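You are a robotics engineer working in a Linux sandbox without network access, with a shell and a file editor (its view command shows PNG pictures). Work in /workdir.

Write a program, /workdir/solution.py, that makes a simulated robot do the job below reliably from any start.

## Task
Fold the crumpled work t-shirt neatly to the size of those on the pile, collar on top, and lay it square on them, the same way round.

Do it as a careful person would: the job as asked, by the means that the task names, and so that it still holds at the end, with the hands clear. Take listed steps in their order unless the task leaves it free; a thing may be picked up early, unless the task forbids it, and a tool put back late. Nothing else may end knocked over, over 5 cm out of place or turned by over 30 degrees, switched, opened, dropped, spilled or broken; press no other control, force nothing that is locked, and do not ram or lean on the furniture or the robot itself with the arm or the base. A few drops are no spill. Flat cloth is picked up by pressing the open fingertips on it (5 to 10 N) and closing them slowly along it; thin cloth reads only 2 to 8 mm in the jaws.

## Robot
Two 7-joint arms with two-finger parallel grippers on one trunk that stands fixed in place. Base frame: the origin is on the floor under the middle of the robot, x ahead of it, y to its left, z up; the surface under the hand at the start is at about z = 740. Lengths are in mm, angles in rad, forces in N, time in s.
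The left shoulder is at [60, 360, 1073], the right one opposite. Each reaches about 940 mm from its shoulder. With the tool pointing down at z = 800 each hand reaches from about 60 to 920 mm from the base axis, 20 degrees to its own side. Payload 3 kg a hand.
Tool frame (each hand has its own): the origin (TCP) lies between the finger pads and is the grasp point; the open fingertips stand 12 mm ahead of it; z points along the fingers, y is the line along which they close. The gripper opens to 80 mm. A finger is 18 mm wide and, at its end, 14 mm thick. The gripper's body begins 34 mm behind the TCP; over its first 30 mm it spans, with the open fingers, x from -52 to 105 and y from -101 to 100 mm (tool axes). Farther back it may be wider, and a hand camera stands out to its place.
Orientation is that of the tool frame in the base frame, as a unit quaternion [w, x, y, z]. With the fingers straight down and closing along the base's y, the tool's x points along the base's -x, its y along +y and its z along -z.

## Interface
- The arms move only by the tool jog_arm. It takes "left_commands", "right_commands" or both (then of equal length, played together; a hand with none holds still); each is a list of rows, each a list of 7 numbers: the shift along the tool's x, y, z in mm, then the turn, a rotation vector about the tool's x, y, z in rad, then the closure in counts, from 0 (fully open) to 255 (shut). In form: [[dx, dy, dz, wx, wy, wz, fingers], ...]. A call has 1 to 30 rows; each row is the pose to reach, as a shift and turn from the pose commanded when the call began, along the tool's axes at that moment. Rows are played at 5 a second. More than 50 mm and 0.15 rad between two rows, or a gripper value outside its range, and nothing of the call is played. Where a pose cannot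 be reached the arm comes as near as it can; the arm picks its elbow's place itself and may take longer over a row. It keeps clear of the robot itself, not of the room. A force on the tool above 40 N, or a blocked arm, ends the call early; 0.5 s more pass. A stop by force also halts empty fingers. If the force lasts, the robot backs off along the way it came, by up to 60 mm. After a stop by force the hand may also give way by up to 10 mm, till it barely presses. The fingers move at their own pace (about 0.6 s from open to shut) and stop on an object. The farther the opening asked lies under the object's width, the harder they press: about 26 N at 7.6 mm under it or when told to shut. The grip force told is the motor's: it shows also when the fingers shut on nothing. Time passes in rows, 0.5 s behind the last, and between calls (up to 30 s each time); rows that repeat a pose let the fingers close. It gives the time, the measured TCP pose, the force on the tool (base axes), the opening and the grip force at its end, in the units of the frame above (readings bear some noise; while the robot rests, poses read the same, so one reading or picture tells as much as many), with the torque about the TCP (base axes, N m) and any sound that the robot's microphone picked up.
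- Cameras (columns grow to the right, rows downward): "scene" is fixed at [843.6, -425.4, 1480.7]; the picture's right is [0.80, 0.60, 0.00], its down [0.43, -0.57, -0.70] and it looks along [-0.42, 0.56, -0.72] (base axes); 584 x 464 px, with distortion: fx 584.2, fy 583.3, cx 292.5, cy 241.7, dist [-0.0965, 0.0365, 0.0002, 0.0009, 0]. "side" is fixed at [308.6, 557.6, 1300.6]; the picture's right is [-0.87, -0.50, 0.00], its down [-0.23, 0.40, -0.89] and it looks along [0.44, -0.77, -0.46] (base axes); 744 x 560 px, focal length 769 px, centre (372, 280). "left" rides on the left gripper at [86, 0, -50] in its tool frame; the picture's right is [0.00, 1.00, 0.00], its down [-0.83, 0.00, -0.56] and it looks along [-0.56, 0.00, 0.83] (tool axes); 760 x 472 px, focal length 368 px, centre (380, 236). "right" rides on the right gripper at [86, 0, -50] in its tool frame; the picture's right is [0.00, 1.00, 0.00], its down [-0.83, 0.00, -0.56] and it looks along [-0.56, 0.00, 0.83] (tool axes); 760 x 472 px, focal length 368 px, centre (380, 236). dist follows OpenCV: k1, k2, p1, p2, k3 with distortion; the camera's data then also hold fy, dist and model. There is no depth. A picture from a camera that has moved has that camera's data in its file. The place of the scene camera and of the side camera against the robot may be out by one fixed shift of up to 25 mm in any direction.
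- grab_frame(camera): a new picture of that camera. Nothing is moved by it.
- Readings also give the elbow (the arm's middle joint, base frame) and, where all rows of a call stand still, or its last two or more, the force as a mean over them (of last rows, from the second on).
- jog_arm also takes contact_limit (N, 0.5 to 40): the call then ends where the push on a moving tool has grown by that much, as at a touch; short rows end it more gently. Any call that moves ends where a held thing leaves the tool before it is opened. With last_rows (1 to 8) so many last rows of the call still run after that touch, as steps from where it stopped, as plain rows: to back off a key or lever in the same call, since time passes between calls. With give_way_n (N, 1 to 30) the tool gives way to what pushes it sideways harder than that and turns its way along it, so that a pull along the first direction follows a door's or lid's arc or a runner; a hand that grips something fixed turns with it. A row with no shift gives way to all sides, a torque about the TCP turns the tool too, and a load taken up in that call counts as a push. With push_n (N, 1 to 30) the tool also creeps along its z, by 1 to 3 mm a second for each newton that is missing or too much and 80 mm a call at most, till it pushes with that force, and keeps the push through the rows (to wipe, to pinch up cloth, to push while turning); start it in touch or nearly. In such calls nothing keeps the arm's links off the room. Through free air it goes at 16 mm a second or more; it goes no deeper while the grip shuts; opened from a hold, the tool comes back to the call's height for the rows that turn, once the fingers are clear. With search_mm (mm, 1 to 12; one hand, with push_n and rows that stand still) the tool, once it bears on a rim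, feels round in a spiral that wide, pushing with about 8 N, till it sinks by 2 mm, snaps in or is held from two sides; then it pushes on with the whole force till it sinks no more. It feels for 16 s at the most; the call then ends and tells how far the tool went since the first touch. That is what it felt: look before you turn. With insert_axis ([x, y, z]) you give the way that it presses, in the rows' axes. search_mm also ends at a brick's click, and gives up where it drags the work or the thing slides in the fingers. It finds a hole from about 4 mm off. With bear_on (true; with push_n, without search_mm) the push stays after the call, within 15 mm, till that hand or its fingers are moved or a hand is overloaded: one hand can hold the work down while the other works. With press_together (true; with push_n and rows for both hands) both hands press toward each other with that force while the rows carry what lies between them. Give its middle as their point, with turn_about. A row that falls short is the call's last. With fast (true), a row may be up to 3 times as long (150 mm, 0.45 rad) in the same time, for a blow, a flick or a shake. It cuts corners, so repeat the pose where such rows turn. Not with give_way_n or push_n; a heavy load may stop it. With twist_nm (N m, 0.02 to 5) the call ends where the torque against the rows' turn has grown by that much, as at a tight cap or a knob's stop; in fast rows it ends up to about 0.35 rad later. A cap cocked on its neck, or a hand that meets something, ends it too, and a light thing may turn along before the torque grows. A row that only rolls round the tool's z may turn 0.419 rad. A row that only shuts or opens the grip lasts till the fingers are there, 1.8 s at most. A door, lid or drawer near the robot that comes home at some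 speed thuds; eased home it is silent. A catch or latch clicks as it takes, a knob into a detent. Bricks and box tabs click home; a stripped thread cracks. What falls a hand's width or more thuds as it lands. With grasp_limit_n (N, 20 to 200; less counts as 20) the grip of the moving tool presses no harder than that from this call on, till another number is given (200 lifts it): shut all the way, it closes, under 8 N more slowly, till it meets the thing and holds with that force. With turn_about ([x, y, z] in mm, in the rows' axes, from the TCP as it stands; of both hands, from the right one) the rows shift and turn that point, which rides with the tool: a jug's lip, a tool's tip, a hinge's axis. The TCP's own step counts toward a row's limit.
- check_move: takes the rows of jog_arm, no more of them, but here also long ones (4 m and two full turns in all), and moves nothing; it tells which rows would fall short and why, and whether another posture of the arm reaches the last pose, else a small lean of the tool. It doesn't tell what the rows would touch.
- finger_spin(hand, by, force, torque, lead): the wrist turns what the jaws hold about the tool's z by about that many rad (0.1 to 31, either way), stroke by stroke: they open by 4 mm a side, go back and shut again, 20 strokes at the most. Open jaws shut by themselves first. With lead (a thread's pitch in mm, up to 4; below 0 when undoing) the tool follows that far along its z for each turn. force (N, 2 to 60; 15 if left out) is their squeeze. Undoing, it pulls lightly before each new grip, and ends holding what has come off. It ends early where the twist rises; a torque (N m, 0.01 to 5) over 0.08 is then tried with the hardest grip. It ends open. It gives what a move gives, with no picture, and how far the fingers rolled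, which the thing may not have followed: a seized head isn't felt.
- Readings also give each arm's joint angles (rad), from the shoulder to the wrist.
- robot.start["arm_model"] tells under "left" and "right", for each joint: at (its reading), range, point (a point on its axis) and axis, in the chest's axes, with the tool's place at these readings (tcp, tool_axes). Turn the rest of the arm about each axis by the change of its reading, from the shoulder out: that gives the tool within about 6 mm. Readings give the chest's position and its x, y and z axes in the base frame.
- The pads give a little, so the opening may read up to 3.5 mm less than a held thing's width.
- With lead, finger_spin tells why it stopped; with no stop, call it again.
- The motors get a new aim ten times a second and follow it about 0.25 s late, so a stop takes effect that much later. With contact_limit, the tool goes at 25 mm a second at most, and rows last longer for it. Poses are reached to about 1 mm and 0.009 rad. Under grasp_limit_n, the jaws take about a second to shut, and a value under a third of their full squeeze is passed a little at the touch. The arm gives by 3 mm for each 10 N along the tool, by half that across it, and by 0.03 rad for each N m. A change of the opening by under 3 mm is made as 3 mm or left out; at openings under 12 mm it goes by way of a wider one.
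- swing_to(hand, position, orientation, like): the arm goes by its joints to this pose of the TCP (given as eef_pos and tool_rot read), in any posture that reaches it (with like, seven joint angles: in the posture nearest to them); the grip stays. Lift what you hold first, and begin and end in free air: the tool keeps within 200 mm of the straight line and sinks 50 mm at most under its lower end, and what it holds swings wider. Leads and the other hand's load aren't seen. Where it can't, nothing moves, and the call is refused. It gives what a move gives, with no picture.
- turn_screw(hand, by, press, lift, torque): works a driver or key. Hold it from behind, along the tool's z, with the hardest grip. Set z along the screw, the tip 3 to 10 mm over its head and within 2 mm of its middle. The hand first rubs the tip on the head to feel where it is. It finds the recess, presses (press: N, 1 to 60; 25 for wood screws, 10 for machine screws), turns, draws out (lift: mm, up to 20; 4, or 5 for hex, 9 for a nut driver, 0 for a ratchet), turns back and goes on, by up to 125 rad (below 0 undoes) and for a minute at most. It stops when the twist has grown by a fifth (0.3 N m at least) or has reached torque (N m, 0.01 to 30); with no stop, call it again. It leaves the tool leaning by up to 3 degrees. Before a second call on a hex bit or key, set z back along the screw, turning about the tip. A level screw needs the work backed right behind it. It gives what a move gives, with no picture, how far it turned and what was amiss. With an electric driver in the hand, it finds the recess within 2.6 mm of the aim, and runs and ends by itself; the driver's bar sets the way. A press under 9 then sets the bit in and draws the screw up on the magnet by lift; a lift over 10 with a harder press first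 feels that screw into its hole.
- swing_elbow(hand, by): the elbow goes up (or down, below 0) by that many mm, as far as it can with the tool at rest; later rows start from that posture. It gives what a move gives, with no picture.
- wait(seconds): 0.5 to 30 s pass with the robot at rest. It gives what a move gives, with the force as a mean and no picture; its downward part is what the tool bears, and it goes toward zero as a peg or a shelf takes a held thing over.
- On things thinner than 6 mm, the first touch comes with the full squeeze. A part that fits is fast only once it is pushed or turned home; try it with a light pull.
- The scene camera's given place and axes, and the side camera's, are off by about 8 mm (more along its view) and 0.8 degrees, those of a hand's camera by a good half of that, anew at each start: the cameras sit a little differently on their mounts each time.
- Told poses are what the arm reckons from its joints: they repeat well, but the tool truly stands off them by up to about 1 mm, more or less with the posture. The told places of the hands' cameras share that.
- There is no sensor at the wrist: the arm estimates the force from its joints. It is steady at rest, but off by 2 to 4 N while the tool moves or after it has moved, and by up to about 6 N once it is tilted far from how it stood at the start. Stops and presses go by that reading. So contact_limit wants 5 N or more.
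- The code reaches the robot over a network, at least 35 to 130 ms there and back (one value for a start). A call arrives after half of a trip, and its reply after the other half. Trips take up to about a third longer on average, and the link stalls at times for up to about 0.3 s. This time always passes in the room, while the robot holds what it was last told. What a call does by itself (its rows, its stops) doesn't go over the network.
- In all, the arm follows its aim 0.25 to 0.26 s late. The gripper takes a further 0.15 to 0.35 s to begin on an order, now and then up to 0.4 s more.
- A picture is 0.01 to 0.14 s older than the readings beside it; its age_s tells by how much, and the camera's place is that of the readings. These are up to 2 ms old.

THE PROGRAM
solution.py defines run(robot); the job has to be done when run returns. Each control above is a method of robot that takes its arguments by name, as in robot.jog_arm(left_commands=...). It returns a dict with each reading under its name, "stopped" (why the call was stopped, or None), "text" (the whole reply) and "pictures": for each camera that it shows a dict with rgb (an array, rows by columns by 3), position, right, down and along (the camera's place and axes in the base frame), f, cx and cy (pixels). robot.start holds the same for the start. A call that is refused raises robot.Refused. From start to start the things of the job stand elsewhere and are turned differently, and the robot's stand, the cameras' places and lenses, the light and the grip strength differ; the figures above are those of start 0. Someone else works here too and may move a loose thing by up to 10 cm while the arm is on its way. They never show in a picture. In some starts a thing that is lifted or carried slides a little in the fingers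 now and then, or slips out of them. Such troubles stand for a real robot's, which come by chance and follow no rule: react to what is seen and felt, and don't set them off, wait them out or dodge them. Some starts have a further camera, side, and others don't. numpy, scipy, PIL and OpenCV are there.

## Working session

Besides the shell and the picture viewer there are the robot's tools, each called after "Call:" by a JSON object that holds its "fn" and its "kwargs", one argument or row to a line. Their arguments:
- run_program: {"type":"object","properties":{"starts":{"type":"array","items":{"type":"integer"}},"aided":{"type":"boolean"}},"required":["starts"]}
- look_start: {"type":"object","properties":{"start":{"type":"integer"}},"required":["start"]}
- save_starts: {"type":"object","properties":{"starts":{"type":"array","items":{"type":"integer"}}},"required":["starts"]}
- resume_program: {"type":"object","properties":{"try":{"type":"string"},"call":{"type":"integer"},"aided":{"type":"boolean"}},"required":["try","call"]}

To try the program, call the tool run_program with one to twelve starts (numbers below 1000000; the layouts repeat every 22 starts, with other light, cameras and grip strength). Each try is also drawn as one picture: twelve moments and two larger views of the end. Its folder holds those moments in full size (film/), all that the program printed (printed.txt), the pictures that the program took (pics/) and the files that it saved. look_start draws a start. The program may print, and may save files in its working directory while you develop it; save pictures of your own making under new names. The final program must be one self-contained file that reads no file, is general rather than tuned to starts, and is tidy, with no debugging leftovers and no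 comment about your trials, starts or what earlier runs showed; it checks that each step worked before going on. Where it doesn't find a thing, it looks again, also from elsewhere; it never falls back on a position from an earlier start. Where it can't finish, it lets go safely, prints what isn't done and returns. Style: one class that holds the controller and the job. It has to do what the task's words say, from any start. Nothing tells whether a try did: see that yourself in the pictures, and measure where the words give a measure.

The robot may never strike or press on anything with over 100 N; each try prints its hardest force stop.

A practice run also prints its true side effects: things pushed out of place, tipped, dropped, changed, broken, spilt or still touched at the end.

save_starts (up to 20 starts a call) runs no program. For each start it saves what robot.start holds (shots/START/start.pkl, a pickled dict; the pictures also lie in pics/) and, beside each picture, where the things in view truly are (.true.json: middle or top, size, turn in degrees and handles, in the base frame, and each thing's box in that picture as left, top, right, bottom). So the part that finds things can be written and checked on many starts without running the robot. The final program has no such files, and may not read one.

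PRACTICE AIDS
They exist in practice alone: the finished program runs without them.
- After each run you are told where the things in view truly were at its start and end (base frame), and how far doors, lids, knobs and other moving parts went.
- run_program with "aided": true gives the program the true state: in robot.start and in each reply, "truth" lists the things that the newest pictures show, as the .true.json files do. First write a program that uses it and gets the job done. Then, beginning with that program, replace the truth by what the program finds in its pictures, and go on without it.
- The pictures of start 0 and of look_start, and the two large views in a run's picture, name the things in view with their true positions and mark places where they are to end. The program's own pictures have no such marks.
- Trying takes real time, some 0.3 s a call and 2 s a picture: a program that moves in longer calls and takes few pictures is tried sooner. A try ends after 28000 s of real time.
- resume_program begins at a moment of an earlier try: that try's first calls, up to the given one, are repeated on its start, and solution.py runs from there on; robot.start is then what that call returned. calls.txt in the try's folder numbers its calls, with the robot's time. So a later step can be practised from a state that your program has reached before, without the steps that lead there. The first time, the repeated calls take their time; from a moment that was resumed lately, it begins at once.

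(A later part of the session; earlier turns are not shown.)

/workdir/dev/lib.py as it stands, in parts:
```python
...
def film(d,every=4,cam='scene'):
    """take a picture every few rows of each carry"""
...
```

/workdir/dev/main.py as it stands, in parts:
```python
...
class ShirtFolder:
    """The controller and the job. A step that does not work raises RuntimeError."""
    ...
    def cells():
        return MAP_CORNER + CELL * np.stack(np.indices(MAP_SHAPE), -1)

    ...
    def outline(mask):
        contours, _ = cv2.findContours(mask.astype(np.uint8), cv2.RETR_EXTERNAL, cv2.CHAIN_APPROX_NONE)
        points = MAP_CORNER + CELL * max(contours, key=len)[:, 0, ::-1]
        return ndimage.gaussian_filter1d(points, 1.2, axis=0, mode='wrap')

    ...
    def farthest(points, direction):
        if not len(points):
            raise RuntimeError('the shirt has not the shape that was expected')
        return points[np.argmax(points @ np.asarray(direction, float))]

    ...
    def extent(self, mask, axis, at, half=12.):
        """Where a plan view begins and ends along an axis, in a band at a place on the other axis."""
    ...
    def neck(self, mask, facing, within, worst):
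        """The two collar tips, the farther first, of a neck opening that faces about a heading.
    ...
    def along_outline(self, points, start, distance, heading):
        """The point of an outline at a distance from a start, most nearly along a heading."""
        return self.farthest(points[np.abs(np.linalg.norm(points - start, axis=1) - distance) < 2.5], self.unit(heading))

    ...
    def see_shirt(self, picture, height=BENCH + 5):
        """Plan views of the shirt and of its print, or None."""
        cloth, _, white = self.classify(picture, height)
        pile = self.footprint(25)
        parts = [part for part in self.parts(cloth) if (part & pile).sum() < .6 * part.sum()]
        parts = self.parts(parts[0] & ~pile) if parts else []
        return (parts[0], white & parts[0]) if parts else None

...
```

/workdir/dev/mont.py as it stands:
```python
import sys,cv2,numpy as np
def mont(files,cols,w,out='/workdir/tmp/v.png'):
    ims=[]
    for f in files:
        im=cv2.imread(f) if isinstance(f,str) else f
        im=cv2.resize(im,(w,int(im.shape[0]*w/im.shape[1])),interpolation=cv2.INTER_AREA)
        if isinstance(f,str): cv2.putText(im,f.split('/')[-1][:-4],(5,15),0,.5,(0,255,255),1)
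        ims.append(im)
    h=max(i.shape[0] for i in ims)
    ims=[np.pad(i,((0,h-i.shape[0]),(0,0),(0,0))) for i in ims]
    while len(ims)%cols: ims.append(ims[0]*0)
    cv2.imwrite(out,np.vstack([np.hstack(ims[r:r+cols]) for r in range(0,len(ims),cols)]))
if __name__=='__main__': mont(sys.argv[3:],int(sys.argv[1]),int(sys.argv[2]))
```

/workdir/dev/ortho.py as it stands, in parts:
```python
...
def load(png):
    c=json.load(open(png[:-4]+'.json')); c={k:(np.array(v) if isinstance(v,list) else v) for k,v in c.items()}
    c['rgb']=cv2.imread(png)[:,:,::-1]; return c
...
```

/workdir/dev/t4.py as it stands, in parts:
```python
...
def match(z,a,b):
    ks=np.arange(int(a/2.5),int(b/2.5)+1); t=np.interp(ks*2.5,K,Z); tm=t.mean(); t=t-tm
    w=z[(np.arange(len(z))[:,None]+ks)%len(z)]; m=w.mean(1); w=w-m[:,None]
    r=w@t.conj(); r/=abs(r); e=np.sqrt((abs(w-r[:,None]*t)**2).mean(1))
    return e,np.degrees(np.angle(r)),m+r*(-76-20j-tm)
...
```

Call:
{"fn": "run_program", "kwargs": {
  "starts": [138,160,88,89,93,97,101,102,104,107,109,142],
  "aided": true
}}

```text
start 138: the program ran to its end; ended at 570 s after 273 calls; force stops 0; side effects: work tee is still touched; picture: runs/077_start138/film.png
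truly, at the start (base frame, mm): blue work t-shirt middle [764.0, 99.0, 752.0], its own corners (two of the hem, then the upper outer ends) [[731.0, -161.0, 741.0], [871.0, -25.0, 742.0], [820.0, 258.0, 744.0], [756.0, -111.0, 741.0]], the middle of its top edge [858.0, 241.0, 742.0], 33% lying open
truly, at the end (base frame, mm): blue work t-shirt middle [927.0, 328.0, 1129.0], its own corners (two of the hem, then the upper outer ends) [[929.0, -74.0, 1201.0], [957.0, 92.0, 934.0], [1002.0, 570.0, 1011.0], [944.0, 369.0, 969.0]], the middle of its top edge [907.0, 638.0, 1234.0], 20% lying open
EXC 570 TimeoutError('dev limit')

start 160: the program ran to its end; ended at 571 s after 256 calls; force stops 0; side effects: work tee is still touched; picture: runs/077_start160/film.png
truly, at the start (base frame, mm): blue work t-shirt middle [764.0, 100.0, 752.0], its own corners (two of the hem, then the upper outer ends) [[731.0, -160.0, 741.0], [871.0, -25.0, 742.0], [820.0, 258.0, 744.0], [756.0, -111.0, 741.0]], the middle of its top edge [858.0, 241.0, 742.0], 33% lying open; folded work t-shirt middle [816.0, -445.0, 769.0], turned -89.0 degrees; folded work t-shirt middle [822.0, -453.0, 749.0], turned -91.0 degrees
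truly, at the end (base frame, mm): blue work t-shirt middle [645.0, 318.0, 1161.0], its own corners (two of the hem, then the upper outer ends) [[720.0, 139.0, 1108.0], [664.0, 20.0, 1234.0], [642.0, 420.0, 988.0], [664.0, 543.0, 1107.0]], the middle of its top edge [655.0, 581.0, 1264.0], 23% lying open
EXC 571 TimeoutError('dev limit')

start 88: the program ran to its end; ended at 487 s after 206 calls; force stops 0; side effects: none; picture: runs/077_start88/film.png
truly, at the start (base frame, mm): blue work t-shirt middle [704.0, 23.0, 752.0], its own corners (two of the hem, then the upper outer ends) [[614.0, -223.0, 741.0], [780.0, -123.0, 742.0], [794.0, 165.0, 744.0], [648.0, -180.0, 741.0]], the middle of its top edge [828.0, 139.0, 742.0], 33% lying open; folded work t-shirt middle [790.0, -491.0, 769.0], turned -93.0 degrees; folded work t-shirt middle [795.0, -503.0, 749.0], turned -95.0 degrees
truly, at the end (base frame, mm): blue work t-shirt middle [761.0, -489.0, 796.0], its own corners (two of the hem, then the upper outer ends) [[887.0, -460.0, 784.0], [844.0, -524.0, 795.0], [864.0, -549.0, 808.0], [858.0, -386.0, 797.0]], the middle of its top edge [956.0, -488.0, 781.0], 28% lying open
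ok 487 2954

start 89: the program ran to its end; ended at 406 s after 173 calls; force stops 0; side effects: none; picture: runs/077_start89/film.png
truly, at the start (base frame, mm): blue work t-shirt middle [597.0, -1.0, 752.0], its own corners (two of the hem, then the upper outer ends) [[538.0, -256.0, 741.0], [691.0, -136.0, 742.0], [669.0, 151.0, 744.0], [567.0, -210.0, 741.0]], the middle of its top edge [706.0, 130.0, 742.0], 33% lying open; folded work t-shirt middle [735.0, -543.0, 769.0], turned -79.0 degrees; folded work t-shirt middle [740.0, -543.0, 749.0], turned -82.0 degrees
truly, at the end (base frame, mm): blue work t-shirt middle [719.0, -547.0, 795.0], its own corners (two of the hem, then the upper outer ends) [[803.0, -414.0, 781.0], [823.0, -567.0, 788.0], [820.0, -573.0, 801.0], [796.0, -440.0, 803.0]], the middle of its top edge [900.0, -482.0, 781.0], 29% lying open
ok 406 2655

start 93: the program ran to its end; ended at 412 s after 173 calls; force stops 0; side effects: none; picture: runs/077_start93/film.png
truly, at the start (base frame, mm): blue work t-shirt middle [617.0, -25.0, 752.0], its own corners (two of the hem, then the upper outer ends) [[619.0, -287.0, 741.0], [740.0, -135.0, 742.0], [652.0, 139.0, 744.0], [637.0, -235.0, 741.0]], the middle of its top edge [693.0, 127.0, 742.0], 33% lying open; folded work t-shirt middle [672.0, -542.0, 769.0], turned -88.0 degrees; folded work t-shirt middle [677.0, -548.0, 749.0], turned -90.0 degrees
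truly, at the end (base frame, mm): blue work t-shirt middle [652.0, -546.0, 794.0], its own corners (two of the hem, then the upper outer ends) [[773.0, -461.0, 781.0], [790.0, -593.0, 790.0], [731.0, -600.0, 812.0], [741.0, -440.0, 798.0]], the middle of its top edge [842.0, -538.0, 781.0], 28% lying open
ok 412 2860

start 97: the program ran to its end; ended at 444 s after 189 calls; force stops 0; side effects: none; picture: runs/077_start97/film.png
truly, at the start (base frame, mm): blue work t-shirt middle [555.0, 139.0, 752.0], its own corners (two of the hem, then the upper outer ends) [[475.0, -110.0, 741.0], [637.0, -3.0, 742.0], [639.0, 285.0, 744.0], [508.0, -66.0, 741.0]], the middle of its top edge [674.0, 261.0, 742.0], 33% lying open; folded work t-shirt middle [684.0, -398.0, 769.0], turned -96.0 degrees; folded work t-shirt middle [688.0, -411.0, 749.0], turned -99.0 degrees
truly, at the end (base frame, mm): blue work t-shirt middle [655.0, -392.0, 794.0], its own corners (two of the hem, then the upper outer ends) [[756.0, -289.0, 800.0], [751.0, -492.0, 781.0], [731.0, -463.0, 808.0], [770.0, -327.0, 791.0]], the middle of its top edge [850.0, -393.0, 781.0], 29% lying open
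ok 444 2765

start 101: the program ran to its end; ended at 405 s after 173 calls; force stops 0; side effects: none; picture: runs/077_start101/film.png
truly, at the start (base frame, mm): blue work t-shirt middle [687.0, 78.0, 752.0], its own corners (two of the hem, then the upper outer ends) [[616.0, -174.0, 741.0], [775.0, -62.0, 742.0], [767.0, 226.0, 744.0], [647.0, -129.0, 741.0]], the middle of its top edge [803.0, 203.0, 742.0], 33% lying open
truly, at the end (base frame, mm): blue work t-shirt middle [635.0, -447.0, 795.0], its own corners (two of the hem, then the upper outer ends) [[737.0, -354.0, 786.0], [738.0, -512.0, 792.0], [726.0, -529.0, 810.0], [746.0, -374.0, 788.0]], the middle of its top edge [823.0, -426.0, 781.0], 29% lying open
ok 405 2692

start 102: the program ran to its end; ended at 454 s after 189 calls; force stops 0; side effects: none; picture: runs/077_start102/film.png
truly, at the start (base frame, mm): blue work t-shirt middle [688.0, -14.0, 752.0], its own corners (two of the hem, then the upper outer ends) [[669.0, -276.0, 741.0], [802.0, -133.0, 742.0], [735.0, 147.0, 744.0], [691.0, -225.0, 741.0]], the middle of its top edge [775.0, 132.0, 742.0], 33% lying open; folded work t-shirt middle [821.0, -526.0, 769.0], turned -92.0 degrees; folded work t-shirt middle [827.0, -536.0, 749.0], turned -94.0 degrees
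truly, at the end (base frame, mm): blue work t-shirt middle [831.0, -525.0, 795.0], its own corners (two of the hem, then the upper outer ends) [[952.0, -456.0, 792.0], [923.0, -624.0, 781.0], [922.0, -601.0, 802.0], [937.0, -414.0, 791.0]], the middle of its top edge [1034.0, -525.0, 780.0], 30% lying open
ok 454 2819

start 104: the program ran to its end; ended at 448 s after 191 calls; force stops 0; side effects: none; picture: runs/077_start104/film.png
truly, at the start (base frame, mm): blue work t-shirt middle [643.0, 59.0, 752.0], its own corners (two of the hem, then the upper outer ends) [[653.0, -203.0, 741.0], [769.0, -47.0, 742.0], [673.0, 225.0, 744.0], [669.0, -150.0, 741.0]], the middle of its top edge [714.0, 214.0, 742.0], 33% lying open; folded work t-shirt middle [724.0, -458.0, 769.0], turned -94.0 degrees; folded work t-shirt middle [729.0, -472.0, 749.0], turned -97.0 degrees
truly, at the end (base frame, mm): blue work t-shirt middle [685.0, -448.0, 794.0], its own corners (two of the hem, then the upper outer ends) [[821.0, -411.0, 781.0], [801.0, -500.0, 786.0], [771.0, -492.0, 803.0], [781.0, -367.0, 796.0]], the middle of its top edge [873.0, -446.0, 781.0], 29% lying open
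ok 448 2674

start 107: the program ran to its end; ended at 401 s after 173 calls; force stops 0; side effects: none; picture: runs/077_start107/film.png
truly, at the start (base frame, mm): blue work t-shirt middle [644.0, 86.0, 752.0], its own corners (two of the hem, then the upper outer ends) [[632.0, -175.0, 741.0], [761.0, -30.0, 742.0], [688.0, 249.0, 744.0], [652.0, -124.0, 741.0]], the middle of its top edge [728.0, 234.0, 742.0], 33% lying open; folded work t-shirt middle [715.0, -432.0, 769.0], turned -81.0 degrees; folded work t-shirt middle [720.0, -430.0, 749.0], turned -83.0 degrees
truly, at the end (base frame, mm): blue work t-shirt middle [698.0, -429.0, 795.0], its own corners (two of the hem, then the upper outer ends) [[807.0, -366.0, 785.0], [838.0, -472.0, 793.0], [803.0, -462.0, 804.0], [771.0, -328.0, 797.0]], the middle of its top edge [880.0, -384.0, 781.0], 28% lying open
ok 401 2666

start 109: the program ran to its end; ended at 454 s after 190 calls; force stops 0; side effects: none; picture: runs/077_start109/film.png
truly, at the start (base frame, mm): blue work t-shirt middle [669.0, 83.0, 752.0], its own corners (two of the hem, then the upper outer ends) [[588.0, -166.0, 741.0], [751.0, -59.0, 742.0], [754.0, 228.0, 744.0], [621.0, -122.0, 741.0]], the middle of its top edge [788.0, 204.0, 742.0], 33% lying open; folded work t-shirt middle [785.0, -447.0, 769.0], turned -91.0 degrees
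truly, at the end (base frame, mm): blue work t-shirt middle [761.0, -436.0, 795.0], its own corners (two of the hem, then the upper outer ends) [[879.0, -352.0, 783.0], [824.0, -540.0, 804.0], [848.0, -498.0, 784.0], [861.0, -358.0, 796.0]], the middle of its top edge [955.0, -418.0, 781.0], 29% lying open
ok 454 2773

start 142: the program ran to its end; ended at 475 s after 192 calls; force stops 0; side effects: none; picture: runs/077_start142/film.png
truly, at the start (base frame, mm): blue work t-shirt middle [702.0, -97.0, 752.0], its own corners (two of the hem, then the upper outer ends) [[687.0, -358.0, 741.0], [818.0, -214.0, 742.0], [748.0, 65.0, 744.0], [708.0, -307.0, 741.0]], the middle of its top edge [788.0, 51.0, 742.0], 33% lying open; folded work t-shirt middle [761.0, -610.0, 769.0], turned -90.0 degrees; folded work t-shirt middle [766.0, -619.0, 749.0], turned -93.0 degrees
truly, at the end (base frame, mm): blue work t-shirt middle [730.0, -606.0, 794.0], its own corners (two of the hem, then the upper outer ends) [[868.0, -556.0, 781.0], [854.0, -659.0, 800.0], [823.0, -680.0, 811.0], [831.0, -529.0, 799.0]], the middle of its top edge [914.0, -605.0, 781.0], 28% lying open
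ok 475 2864
```

```bash
cd /workdir; for d in runs/077_*; do echo "== $d"; grep -E '^[0-9]+ (TROUBLE|flat|strip|package|stack|returned|missed|jam|FORCED|shoulder)' $d/log.txt | cut -c1-170 | awk '!($2=="package" && p=="package"){print} {p=$2}'; done; python3 dev/fin.py 077
```

```text
== runs/077_start101
130 shoulder 39 50 27 False
223 flat [-135 -139 -139 -141 -143] [301 331 259 263 271] [264 -675]
260 strip -200 498 [[452 706] [448 710] [446 712] [446 714] [444 712] [442 704]]
302 package [[578 314] 91 360 270] fill 0.93
375 stack [[-16.37 13.17] 1.07] 373 283 out 5.48 fill 0.94
399 returned [[656 -443] 3.72] [[653 -447] 4.23]
400 stack [[-16.37 13.17] 1.07] 375 283 out 4.94 fill 0.94
== runs/077_start102
127 shoulder 41 48 24 False
219 flat [-137 -139 -147 -147 -147] [255 313 245 243 241] [231 -679]
254 strip -148 533 [[528 794] [526 798] [526 794] [518 790] [518 780] [518 772]]
294 package [[658 347] 88 369 273] fill 0.92
399 stack [[-16.71 4.42] 1.98] 375 284 out 5.35 fill 0.93
447 returned [[849 -524] -5.36] [[823 -525] -2.01]
448 stack [[-16.71 4.42] 1.98] 374 285 out 5.07 fill 0.93
== runs/077_start104
131 shoulder 33 44 23 False
224 flat [-125 -125 -127 -129 -129] [293 345 255 261 261] [259 -684]
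259 strip -198 501 [[442 690] [436 696] [438 696] [436 700] [432 700] [432 696]]
303 package [[561 317] 91 358 268] fill 0.92
400 stack [[-2.64 -0.59] -3.82] 377 291 out 7.67 fill 0.92
442 returned [[710 -450] -4.65] [[720 -456] -3.55]
443 stack [[-2.64 -0.59] -3.82] 378 291 out 7.48 fill 0.92
== runs/077_start107
123 shoulder 34 44 23 False
217 flat [-121 -119 -119 -121 -121] [303 345 263 269 265] [265 -680]
254 strip -177 513 [[438 688] [436 690] [436 690] [436 686] [436 680] [434 672]]
293 package [[558 334] 90 354 265] fill 0.94
371 stack [[-8.69 -1.95] -3.13] 371 293 out 9.37 fill 0.9
394 returned [[716 -427] 9.35] [[716 -431] 9.33]
395 stack [[-8.69 -1.95] -3.13] 371 293 out 9.87 fill 0.9
== runs/077_start109
128 shoulder 42 52 34 False
222 flat [-131 -133 -141 -139 -137] [291 331 267 271 267] [271 -673]
259 strip -204 486 [[486 728] [482 734] [478 734] [472 738] [474 740] [476 738]]
306 package [[602 301] 91 363 266] fill 0.93
405 stack [[-23 2.47] -0.98] 377 293 out 5.78 fill 0.91
446 returned [[778 -445] -3.44] [[784 -448] -1.47]
448 stack [[-23 2.47] -0.98] 378 292 out 5.03 fill 0.91
== runs/077_start138
128 shoulder 43 48 2.77 False
463 TROUBLE the shirt does not come to lie smooth and face down
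== runs/077_start142
135 shoulder 38 44 10.68 False
230 flat [-121 -119 -125 -125 -125] [295 337 265 271 273] [275 -692]
267 strip -190 512 [[478 720] [472 730] [474 732] [468 734] [468 732] [468 732]]
310 package [[598 329] 92 357 267] fill 0.93
420 stack [[1.74 7.66] -2.69] 376 280 out 5.9 fill 0.92
468 returned [[754 -602] -1.86] [[758 -609] -0.01]
469 stack [[1.74 7.66] -2.69] 372 280 out 5.06 fill 0.92
== runs/077_start160
134 shoulder 42 48 14.51 False
234 flat [-93 -97 -99 -101 -103] [295 291 263 271 263] [267 -649]
445 flat [-119 -117 -121 -119 -119] [277 285 255 269 285] [283 -658]
445 TROUBLE the right hand cannot reach the cloth at [948. -42.]
504 TROUBLE a move was stopped: stopped in row 3 (right hand): the held thing left the tool; the commanded pose is now the measured one
== runs/077_start88
104 TROUBLE a move was stopped: stopped in row 4 (left hand): the held thing left the tool; the commanded pose is now the measured one
164 shoulder 46 57 35 False
260 flat [-127 -129 -131 -135 -137] [277 311 251 253 251] [243 -681]
297 strip -148 534 [[532 784] [530 786] [528 788] [526 788] [522 786] [518 780]]
336 package [[655 351] 90 362 264] fill 0.93
438 stack [[-12.6 10.8] -4.5] 388 280 out 4.02 fill 0.94
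481 returned [[781 -487] -3.15] [[786 -490] -2]
482 stack [[-12.6 10.8] -4.5] 384 278 out 4.11 fill 0.94
== runs/077_start89
127 shoulder 34 43 23 False
216 flat [-137 -135 -141 -143 -149] [269 329 239 235 231] [223 -684]
253 strip -203 479 [[454 718] [456 716] [458 720] [452 724] [448 720] [444 716]]
292 package [[583 295] 91 361 272] fill 0.93
371 stack [[-23 12.64] -7.35] 382 278 out 1.52 fill 0.93
399 returned [[735 -542] 10.87] [[734 -542] 11.51]
400 stack [[-23 12.64] -7.35] 381 278 out 2.26 fill 0.93
== runs/077_start93
125 shoulder 39 44 7.19 False
220 flat [-119 -121 -123 -127 -129] [289 345 255 261 261] [259 -677]
256 strip -196 500 [[448 702] [444 700] [442 702] [442 706] [438 706] [436 708]]
296 package [[573 319] 90 358 274] fill 0.92
378 stack [[-6.28 14.45] -1.72] 378 285 out 3 fill 0.92
405 returned [[673 -540] 2.09] [[672 -542] 2.87]
406 stack [[-6.28 14.45] -1.72] 376 283 out 2.79 fill 0.93
== runs/077_start97
131 shoulder 39 51 32 False
230 flat [-131 -133 -135 -139 -139] [291 335 243 241 255] [257 -653]
274 strip -158 522 [[444 700] [442 706] [442 708] [440 706] [436 700] [440 688]]
314 package [[573 338] 91 360 271] fill 0.93
408 stack [[-22 -7.23] -0.69] 377 286 out 8.65 fill 0.93
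438 returned [[675 -394] -5.45] [[680 -398] -6.38]
439 stack [[-22 -7.23] -0.69] 378 285 out 8.2 fill 0.93
```

View /workdir/tmp/v.png

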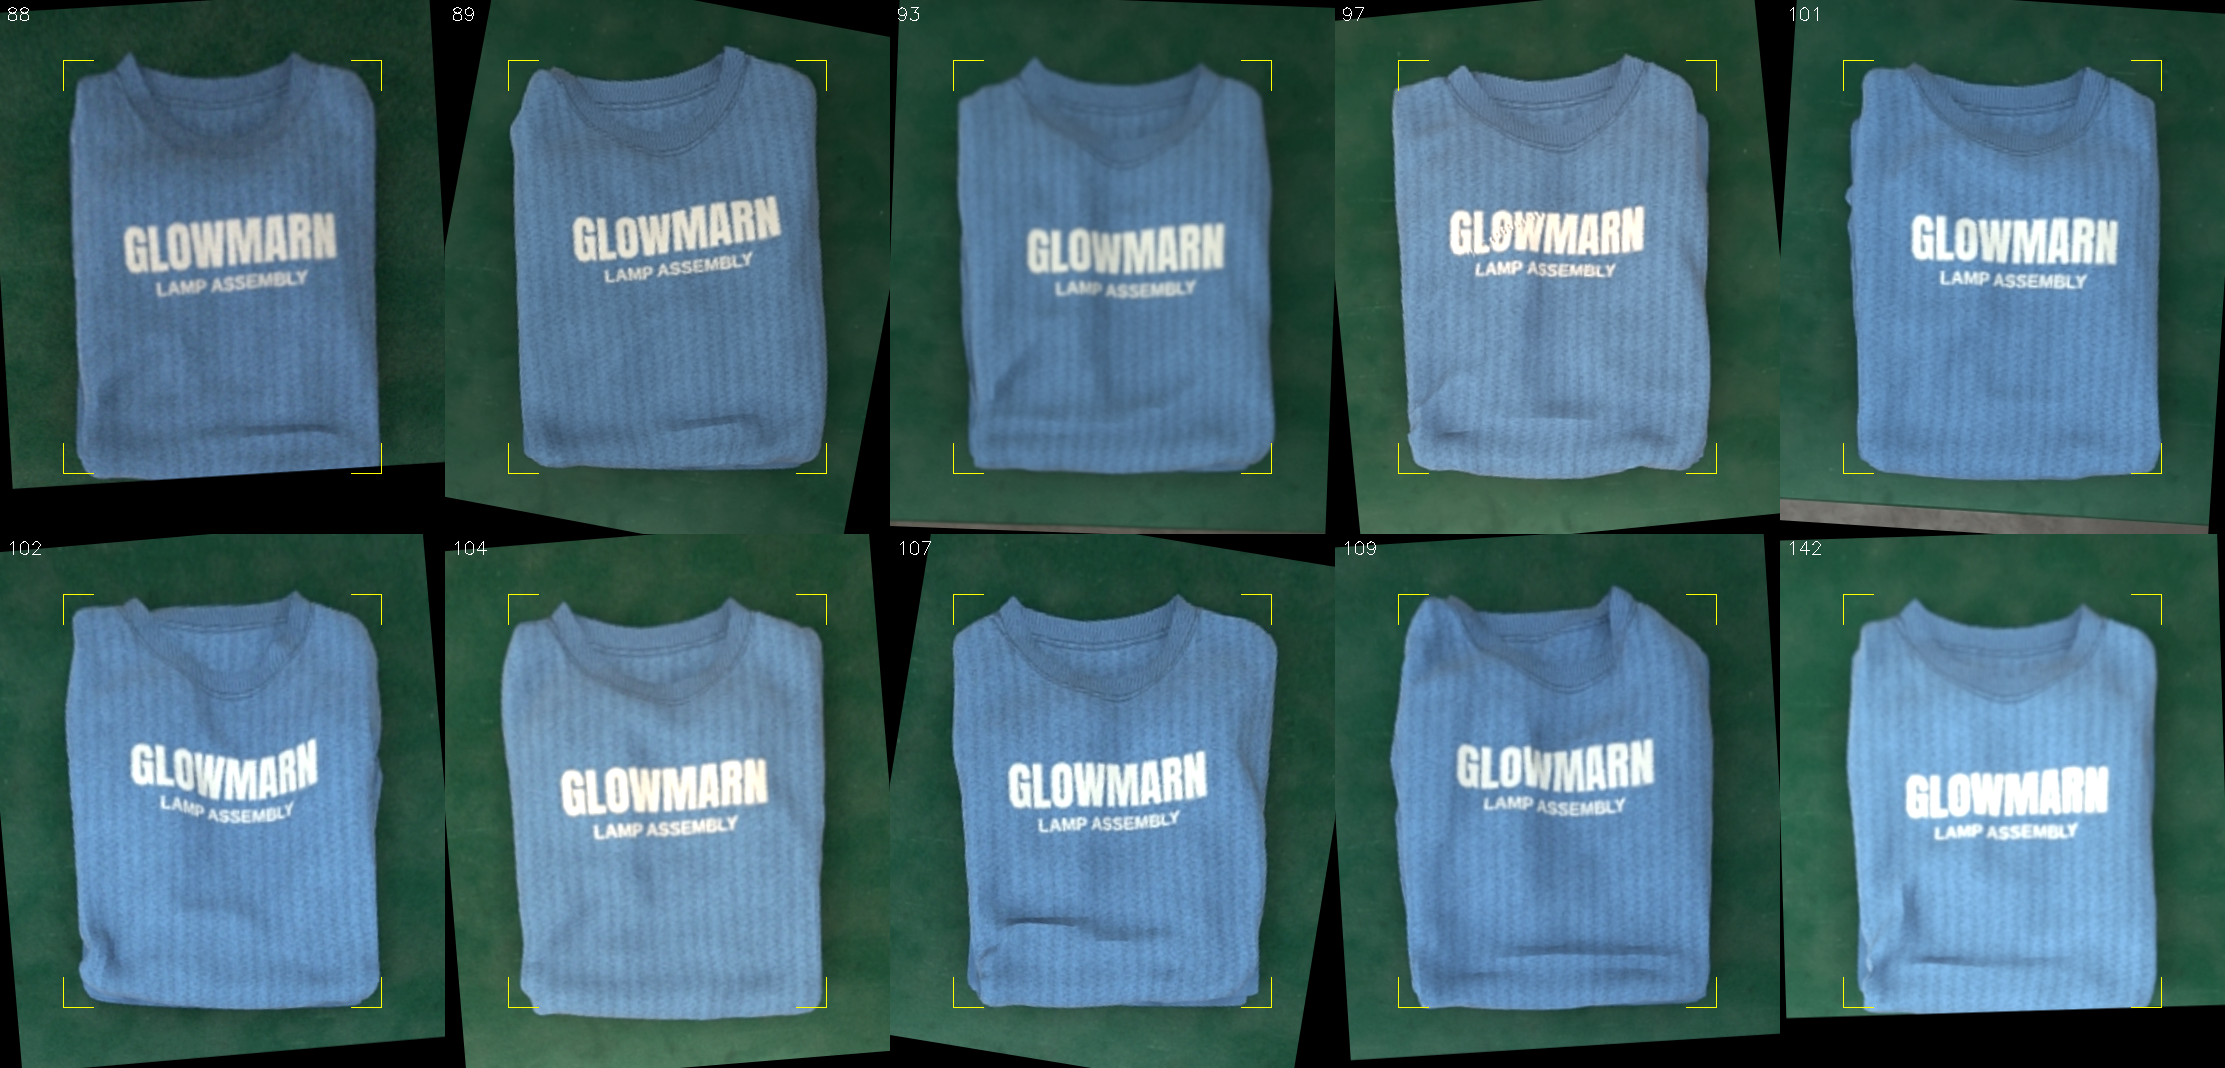

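```bash
cd /workdir; for d in runs/077_*; do echo $d $(grep ' T ' $d/log.txt | tail -1 | grep -oE 'top [0-9]+.*'); done; ls runs/077_start107/film | tail -5; python3 - <<'E'
import cv2,glob,numpy as np
ims=[]
for s in (107,109,101,88):
    im=cv2.imread(f'/workdir/runs/077_start{s}/film.png'); print(im.shape)
    ims.append(im[int(im.shape[0]*.6):])
w=min(i.shape[1] for i in ims); ims=[i[:,:w] for i in ims]
h=min(i.shape[0] for i in ims); ims=[i[:h] for i in ims]
out=np.vstack([np.hstack(ims[:2]),np.hstack(ims[2:])]); s=2000/out.shape[1]
cv2.imwrite('/workdir/tmp/v.png',cv2.resize(out,None,fx=s,fy=s,interpolation=cv2.INTER_AREA))
E
```

```text
runs/077_start101 top 821 box [[817 -569 788] [812 -309 793] [476 -336 807] [483 -588 796]]
runs/077_start102 top 832 box [[1025 -400 788] [694 -386 808] [660 -644 794] [999 -662 793]]
runs/077_start104 top 821 box [[872 -333 802] [535 -317 798] [515 -565 797] [856 -591 787]]
runs/077_start107 top 826 box [[883 -545 792] [843 -260 778] [524 -336 798] [562 -564 793]]
runs/077_start109 top 824 box [[978 -356 779] [603 -317 806] [599 -561 803] [916 -572 784]]
runs/077_start138 top 1249 box [[780 214 745] [669 293 756] [655 -155 950] [692 -176 849]]
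runs/077_start142 top 818 box [[912 -484 793] [576 -477 797] [567 -724 796] [897 -742 780]]
runs/077_start160 top 1250 box [[769 -81 919] [654 173 751] [574 160 748] [610 -121 916]]
runs/077_start88 top 821 box [[955 -371 793] [610 -361 810] [595 -607 803] [943 -615 794]]
runs/077_start89 top 823 box [[921 -640 790] [902 -404 776] [541 -458 814] [590 -702 803]]
runs/077_start93 top 820 box [[831 -665 792] [822 -396 786] [489 -422 802] [500 -676 790]]
runs/077_start97 top 820 box [[852 -261 787] [513 -255 813] [484 -494 805] [835 -522 791]]
07_186s.png
08_223s.png
09_280s.png
10_336s.png
11_401s.png
(1000, 1280, 3)
(1000, 1280, 3)
(1000, 1280, 3)
(1000, 1280, 3)
```

View /workdir/tmp/v.png

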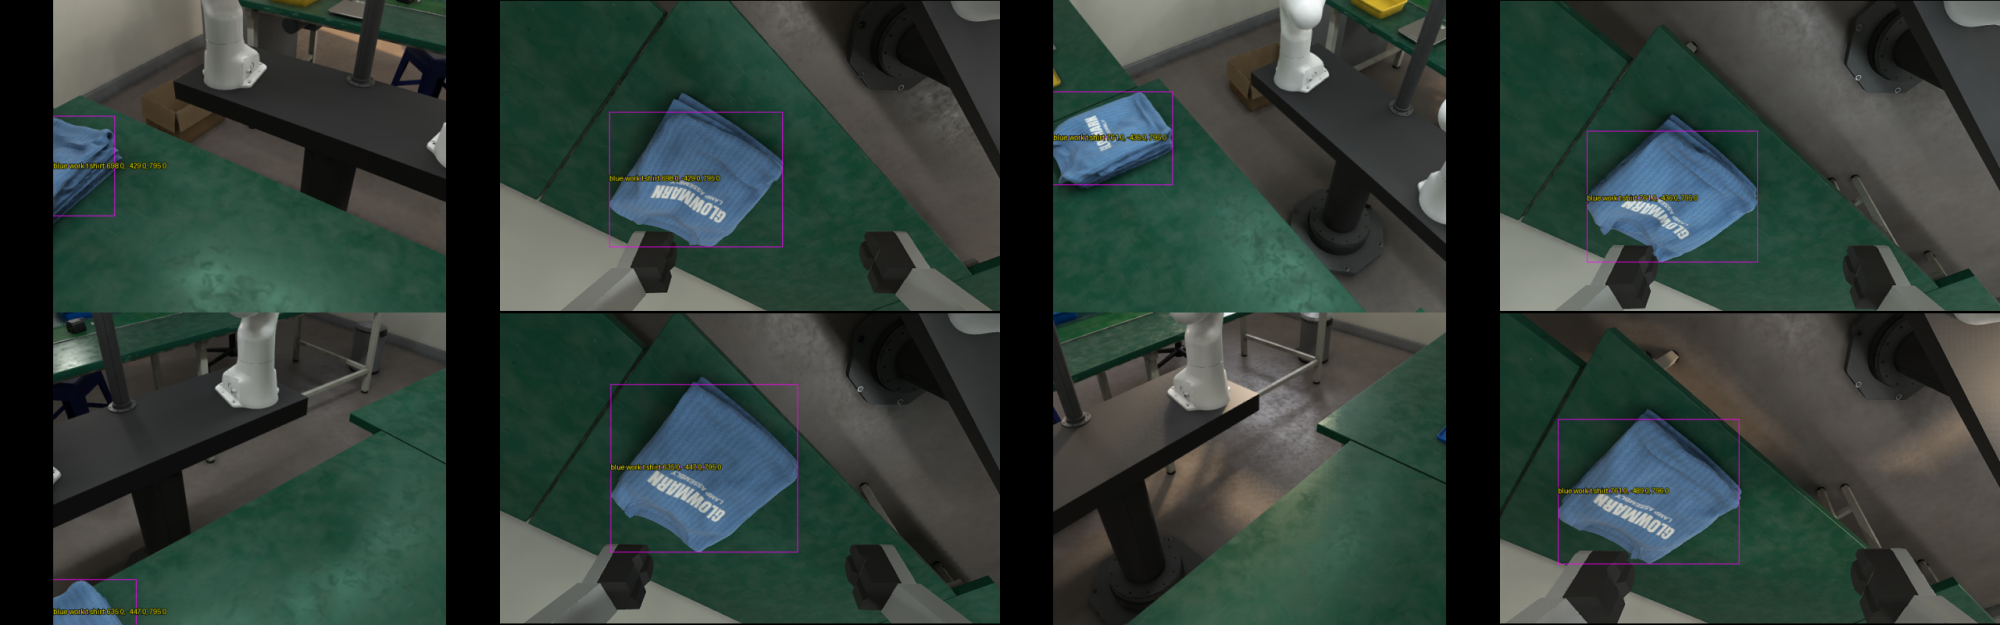

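```bash
cd /workdir; for s in 138 160; do echo == $s; grep -E '^[0-9]+ (flat|white|marks|pull|missed)' runs/077_start$s/log.txt | cut -c1-120 | awk '/pull/{p=$3" "$4; next} /white/{print "   "$0; next} {print $0, (/marks/? "pull " p:"")}'; done; awk '$1>178 && $1<236' runs/077_start160/log.txt | cut -c1-190; python3 dev/at.py 077 'marks*' 6 2.5 450 1100 -200 720 745 138,160
```

```text
== 138
179 marks None [714 566] [820 -43] area 181552 pull 623 0.6
   179 white 968
223 marks None [846 555] [948 -46] area 241716 pull 618 0.35
   223 white 0
280 marks None [778 518] [868 -38] area 185352 pull 618 3.25
   280 white 0
342 marks None [756 512] [826 -76] area 175508 pull 618 2.7
   342 white 20
399 marks None [740 527] [854 -17.77] area 171364 pull 618 0.05
   399 white 0
463 marks None [756 507] [836 -39] area 169452 pull 618 1.15
   463 white 0
== 160
186 marks None [824 558] [872 -59] area 218632 pull 622 0.7
   186 white 2604
234 marks [657 595] [866 561] [924 -53] area 247800 pull 618 1.15
   234 white 0
234 flat [-93 -97 -99 -101 -103] [295 291 263 271 263] [267 -649] 
288 marks None [798 498] [796 -145] area 201892 pull 618 3.5
   288 white 0
338 marks None [812 554] [874 -72] area 213432 pull 618 1.8
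   338 white 0
393 marks None [810 536] [860 -90] area 209812 pull 618 2.85
   393 white 536
445 marks [679 600] [884 556] [962 -58] area 258556 pull 618 2.85
   445 white 0
445 flat [-119 -117 -121 -119 -119] [277 285 255 269 285] [283 -658] 
180   . let_go l:[688 543 771] F[0, 0, -1] w34.3 r:[703 -80 771] F[-2, 2, 2] w34.3 
181   . let_go l:[688 543 861] F[1, 1, -1] w34.3 r:[703 -79 861] F[0, 0, -1] w34.3 
186   T 13 [[706 -50 765] [846 -55 745] [920 421 741] [599 450 745]] neck [654 596 756] open 0.61 top 779 box 
186 neck [4 None]
186 marks None [824 558] [872 -59] area 218632
186 white 2604
194   . pinch l:[817 542 760] F[0, 0, 1] w39.4 r:[852 -43 759] F[-1, 0, 0] w39.4 
195   . pinch l:[818 542 756] F[-2, 1, 7] w39.6 r:[856 -42 756] F[-4, 0, 6] w39.1 
202   . pinch l:[820 541 755] F[-3, -2, 8] w3.1 r:[856 -41 756] F[-2, 1, 5] w3.6 
205   . turn_face_down l:[619 540 1143] F[1, 0, -3] w2.9 r:[622 -42 1144] F[2, 1, -3] w3.6 
206   . lift_by_side l:[640 500 1372] F[1, 0, -3] w2.9 r:[640 -79 1386] F[0, 2, -2] w3.6 
208   . stretch l:[640 501 1372] F[1, 0, -3] w2.9 r:[639 -79 1387] F[-1, 0, -1] w3.6 
209   . stretch l:[640 513 1371] F[0, -1, -1] w2.9 r:[639 -79 1387] F[-1, 0, -1] w3.6 
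210   . stretch l:[640 513 1371] F[0, -1, -1] w2.9 r:[639 -79 1387] F[-1, 0, -1] w3.6 
210 pull 593 0.6
211   . stretch l:[640 527 1372] F[2, -1, 0] w2.9 r:[639 -79 1387] F[-1, 0, -1] w3.6 
212   . stretch l:[640 527 1371] F[2, -1, -1] w2.9 r:[639 -79 1387] F[-1, 0, -1] w3.6 
212 pull 606 0.8
213   . stretch l:[640 538 1372] F[0, -2, -2] w2.9 r:[639 -80 1387] F[-1, 1, -1] w3.6 
214   . stretch l:[640 538 1371] F[0, -1, -2] w2.9 r:[639 -79 1387] F[-1, 1, -1] w3.6 
214 pull 618 1.15
218   . lay_by_side l:[940 538 1290] F[0, 0, -1] w2.9 r:[927 -81 1322] F[-1, 2, -2] w3.6  right hand out of reach, approached as far as the arm can: row 13 (row 13: the arm is stretched; sho
224   . lay_by_side l:[535 537 778] F[2, -1, -1] w2.9 r:[499 -78 775] F[0, 2, 1] w3.6 
226   . lay_by_side l:[626 538 772] F[0, -1, 0] w2.9 r:[627 -80 773] F[-2, 2, 1] w3.6 
228   . let_go l:[626 538 772] F[0, 0, 0] w34.8 r:[627 -80 773] F[-1, 1, 2] w34.6 
229   . let_go l:[626 538 862] F[1, 1, -2] w34.8 r:[626 -80 863] F[-1, 0, -1] w34.6 
234   T 14 [[920 -52 742] [614 -88 756] [693 424 748] [946 464 741]] neck [660 580 742] open 0.68 top 772 box 
234 neck [1.25 [[732 602] [582 589]]]
234 marks [657 595] [866 561] [924 -53] area 247800
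234 white 0
234 flat [-93 -97 -99 -101 -103] [295 291 263 271 263] [267 -649]
12
```

View /workdir/tmp/v.png

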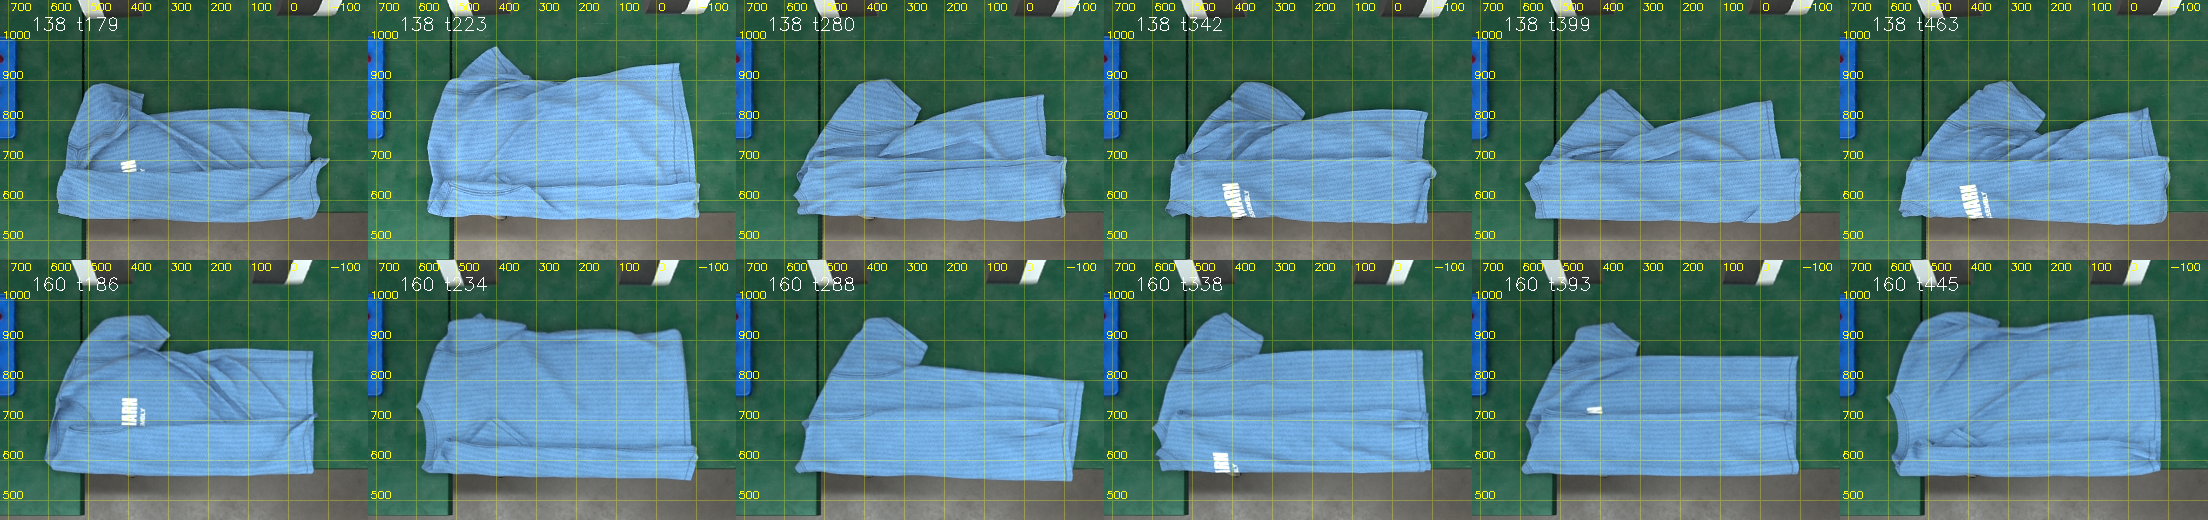

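```bash
cd /workdir; cat > dev/t11.py <<'E'
import sys,glob,re; sys.path.insert(0,'/workdir/dev')
from ortho import *
import main as M
f=M.ShirtFolder.__new__(M.ShirtFolder); f.note=lambda *w: None
for run in sys.argv[1].split(','):
  for d in sorted(glob.glob(f'/workdir/runs/{run}_start*')):
    L=open(d+'/log.txt').read().splitlines()
    fs=[x for x in sorted(glob.glob(d+'/pics/*.png'),key=lambda f:int(f.split('/')[-1].split('_')[0])) if '/000_' not in x]
    for l in L:
        m=re.match(r'\d+   T (\d+)',l)
        if m: n=int(m[1]); nk=np.array(re.search(r'neck \[(\S+) (\S+)',l).groups(),float)
        m=re.match(r'\d+ pile \[\[(\S+) (\S+)\] (\S+)\]',l)
        if m: f.pile=np.array([float(m[1]),float(m[2])]),float(m[3])
        m=re.match(r'\d+ white (\S+)',l)
        if m and float(m[1])>200:
            shirt,white=f.see_shirt(load(fs[n-1])); P=f.outline(shirt); tips=f.neck(shirt,90,30,4.)
            hem=f.farthest(P,[1,-1.2]); sleeve=f.farthest(P[P[:,1]>hem[1]+400],[1,.1]); s1=f.along_outline(P,sleeve,200,120)
            W=f.cells()[white]; end=f.farthest(W,[1,.25])
            s0=f.along_outline(P,tips[0],138,20) if tips is not None else np.full(2,np.nan)
            x=np.percentile(W[:,0],98)+108; s2=np.array([x,f.extent(shirt,1,x,3)[1]])
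            print(d[-11:],l.split()[0],'white',m[1],'| from true neck: neck %.0f sleeve %.0f print %.0f'%tuple(np.linalg.norm(s-nk) for s in (s0,s1,s2)),'| print end - neck',(end-nk).round())
E
python3 dev/t11.py 073,074,077
```

```text
073_start66 170 white 2984 | from true neck: neck 212 sleeve 199 print 216 | print end - neck [ 106. -140.]
073_start67 176 white 3968 | from true neck: neck 210 sleeve 218 print 228 | print end - neck [ 118. -143.]
073_start71 163 white 3424 | from true neck: neck 210 sleeve 216 print 228 | print end - neck [ 118. -144.]
073_start72 175 white 1012 | from true neck: neck nan sleeve 216 print 211 | print end - neck [  99. -150.]
073_start72 259 white 780 | from true neck: neck nan sleeve 201 print 231 | print end - neck [ 118. -130.]
073_start72 341 white 980 | from true neck: neck nan sleeve 211 print 247 | print end - neck [ 131. -128.]
073_start74 166 white 4368 | from true neck: neck 218 sleeve 209 print 234 | print end - neck [ 125. -133.]
073_start76 179 white 2884 | from true neck: neck 223 sleeve 191 print 227 | print end - neck [ 118. -112.]
073_start76 260 white 5408 | from true neck: neck nan sleeve 191 print 237 | print end - neck [ 121. -168.]
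073_start76 339 white 3472 | from true neck: neck 211 sleeve 196 print 241 | print end - neck [ 124. -145.]
073_start76 561 white 1492 | from true neck: neck 206 sleeve 202 print 234 | print end - neck [ 121. -141.]
073_start78 166 white 3464 | from true neck: neck 213 sleeve 222 print 226 | print end - neck [ 115. -145.]
073_start79 166 white 3292 | from true neck: neck 222 sleeve 214 print 239 | print end - neck [ 132. -121.]
073_start80 208 white 4480 | from true neck: neck nan sleeve 185 print 234 | print end - neck [ 125. -164.]
073_start82 176 white 3464 | from true neck: neck 207 sleeve 220 print 224 | print end - neck [ 114. -143.]
073_start83 178 white 3904 | from true neck: neck 209 sleeve 219 print 217 | print end - neck [ 108. -149.]
073_start87 176 white 3516 | from true neck: neck 205 sleeve 191 print 218 | print end - neck [ 108. -137.]
74_start116 174 white 344 | from true neck: neck nan sleeve 232 print 217 | print end - neck [ 106. -159.]
74_start116 380 white 716 | from true neck: neck nan sleeve 181 print 240 | print end - neck [ 128. -134.]
74_start120 169 white 4652 | from true neck: neck 221 sleeve 223 print 225 | print end - neck [ 116. -133.]
074_start68 229 white 2904 | from true neck: neck 215 sleeve 224 print 228 | print end - neck [ 117. -146.]
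074_start69 173 white 3960 | from true neck: neck 216 sleeve 231 print 229 | print end - neck [ 117. -161.]
074_start70 176 white 3196 | from true neck: neck 208 sleeve 196 print 221 | print end - neck [ 109. -165.]
074_start73 176 white 3096 | from true neck: neck 203 sleeve 212 print 218 | print end - neck [ 110. -141.]
074_start75 172 white 3924 | from true neck: neck 210 sleeve 215 print 221 | print end - neck [ 112. -126.]
074_start77 178 white 5012 | from true neck: neck 217 sleeve 201 print 219 | print end - neck [ 106. -152.]
074_start77 288 white 5588 | from true neck: neck 217 sleeve 211 print 207 | print end - neck [ 100. -153.]
074_start81 171 white 2384 | from true neck: neck 203 sleeve 201 print 220 | print end - neck [ 109. -143.]
074_start86 179 white 5324 | from true neck: neck 212 sleeve 181 print 216 | print end - neck [ 104. -154.]
074_start94 180 white 300 | from true neck: neck 204 sleeve 225 print 212 | print end - neck [ 102. -148.]
074_start98 168 white 2612 | from true neck: neck 227 sleeve 209 print 243 | print end - neck [ 132. -122.]
074_start98 264 white 5260 | from true neck: neck 216 sleeve 191 print 221 | print end - neck [ 111. -145.]
77_start101 177 white 4604 | from true neck: neck 211 sleeve 213 print 206 | print end - neck [  96. -164.]
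77_start102 177 white 3584 | from true neck: neck 227 sleeve 182 print 219 | print end - neck [ 105. -151.]
77_start104 178 white 3388 | from true neck: neck 208 sleeve 216 print 220 | print end - neck [ 113. -143.]
77_start107 170 white 2692 | from true neck: neck 200 sleeve 208 print 217 | print end - neck [ 107. -140.]
77_start109 175 white 3008 | from true neck: neck 206 sleeve 196 print 219 | print end - neck [ 106. -163.]
77_start138 179 white 968 | from true neck: neck nan sleeve 120 print 216 | print end - neck [ 104. -143.]
77_start142 182 white 4172 | from true neck: neck 214 sleeve 229 print 231 | print end - neck [ 120. -150.]
77_start160 186 white 2604 | from true neck: neck nan sleeve 181 print 216 | print end - neck [ 100. -184.]
77_start160 393 white 536 | from true neck: neck nan sleeve 214 print 240 | print end - neck [ 125. -152.]
077_start88 213 white 1072 | from true neck: neck nan sleeve 210 print 225 | print end - neck [ 116. -140.]
077_start89 170 white 4104 | from true neck: neck 207 sleeve 211 print 219 | print end - neck [ 110. -136.]
077_start93 173 white 4644 | from true neck: neck 212 sleeve 219 print 231 | print end - neck [ 121. -150.]
077_start97 178 white 4764 | from true neck: neck nan sleeve 221 print 223 | print end - neck [ 116. -135.]
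```

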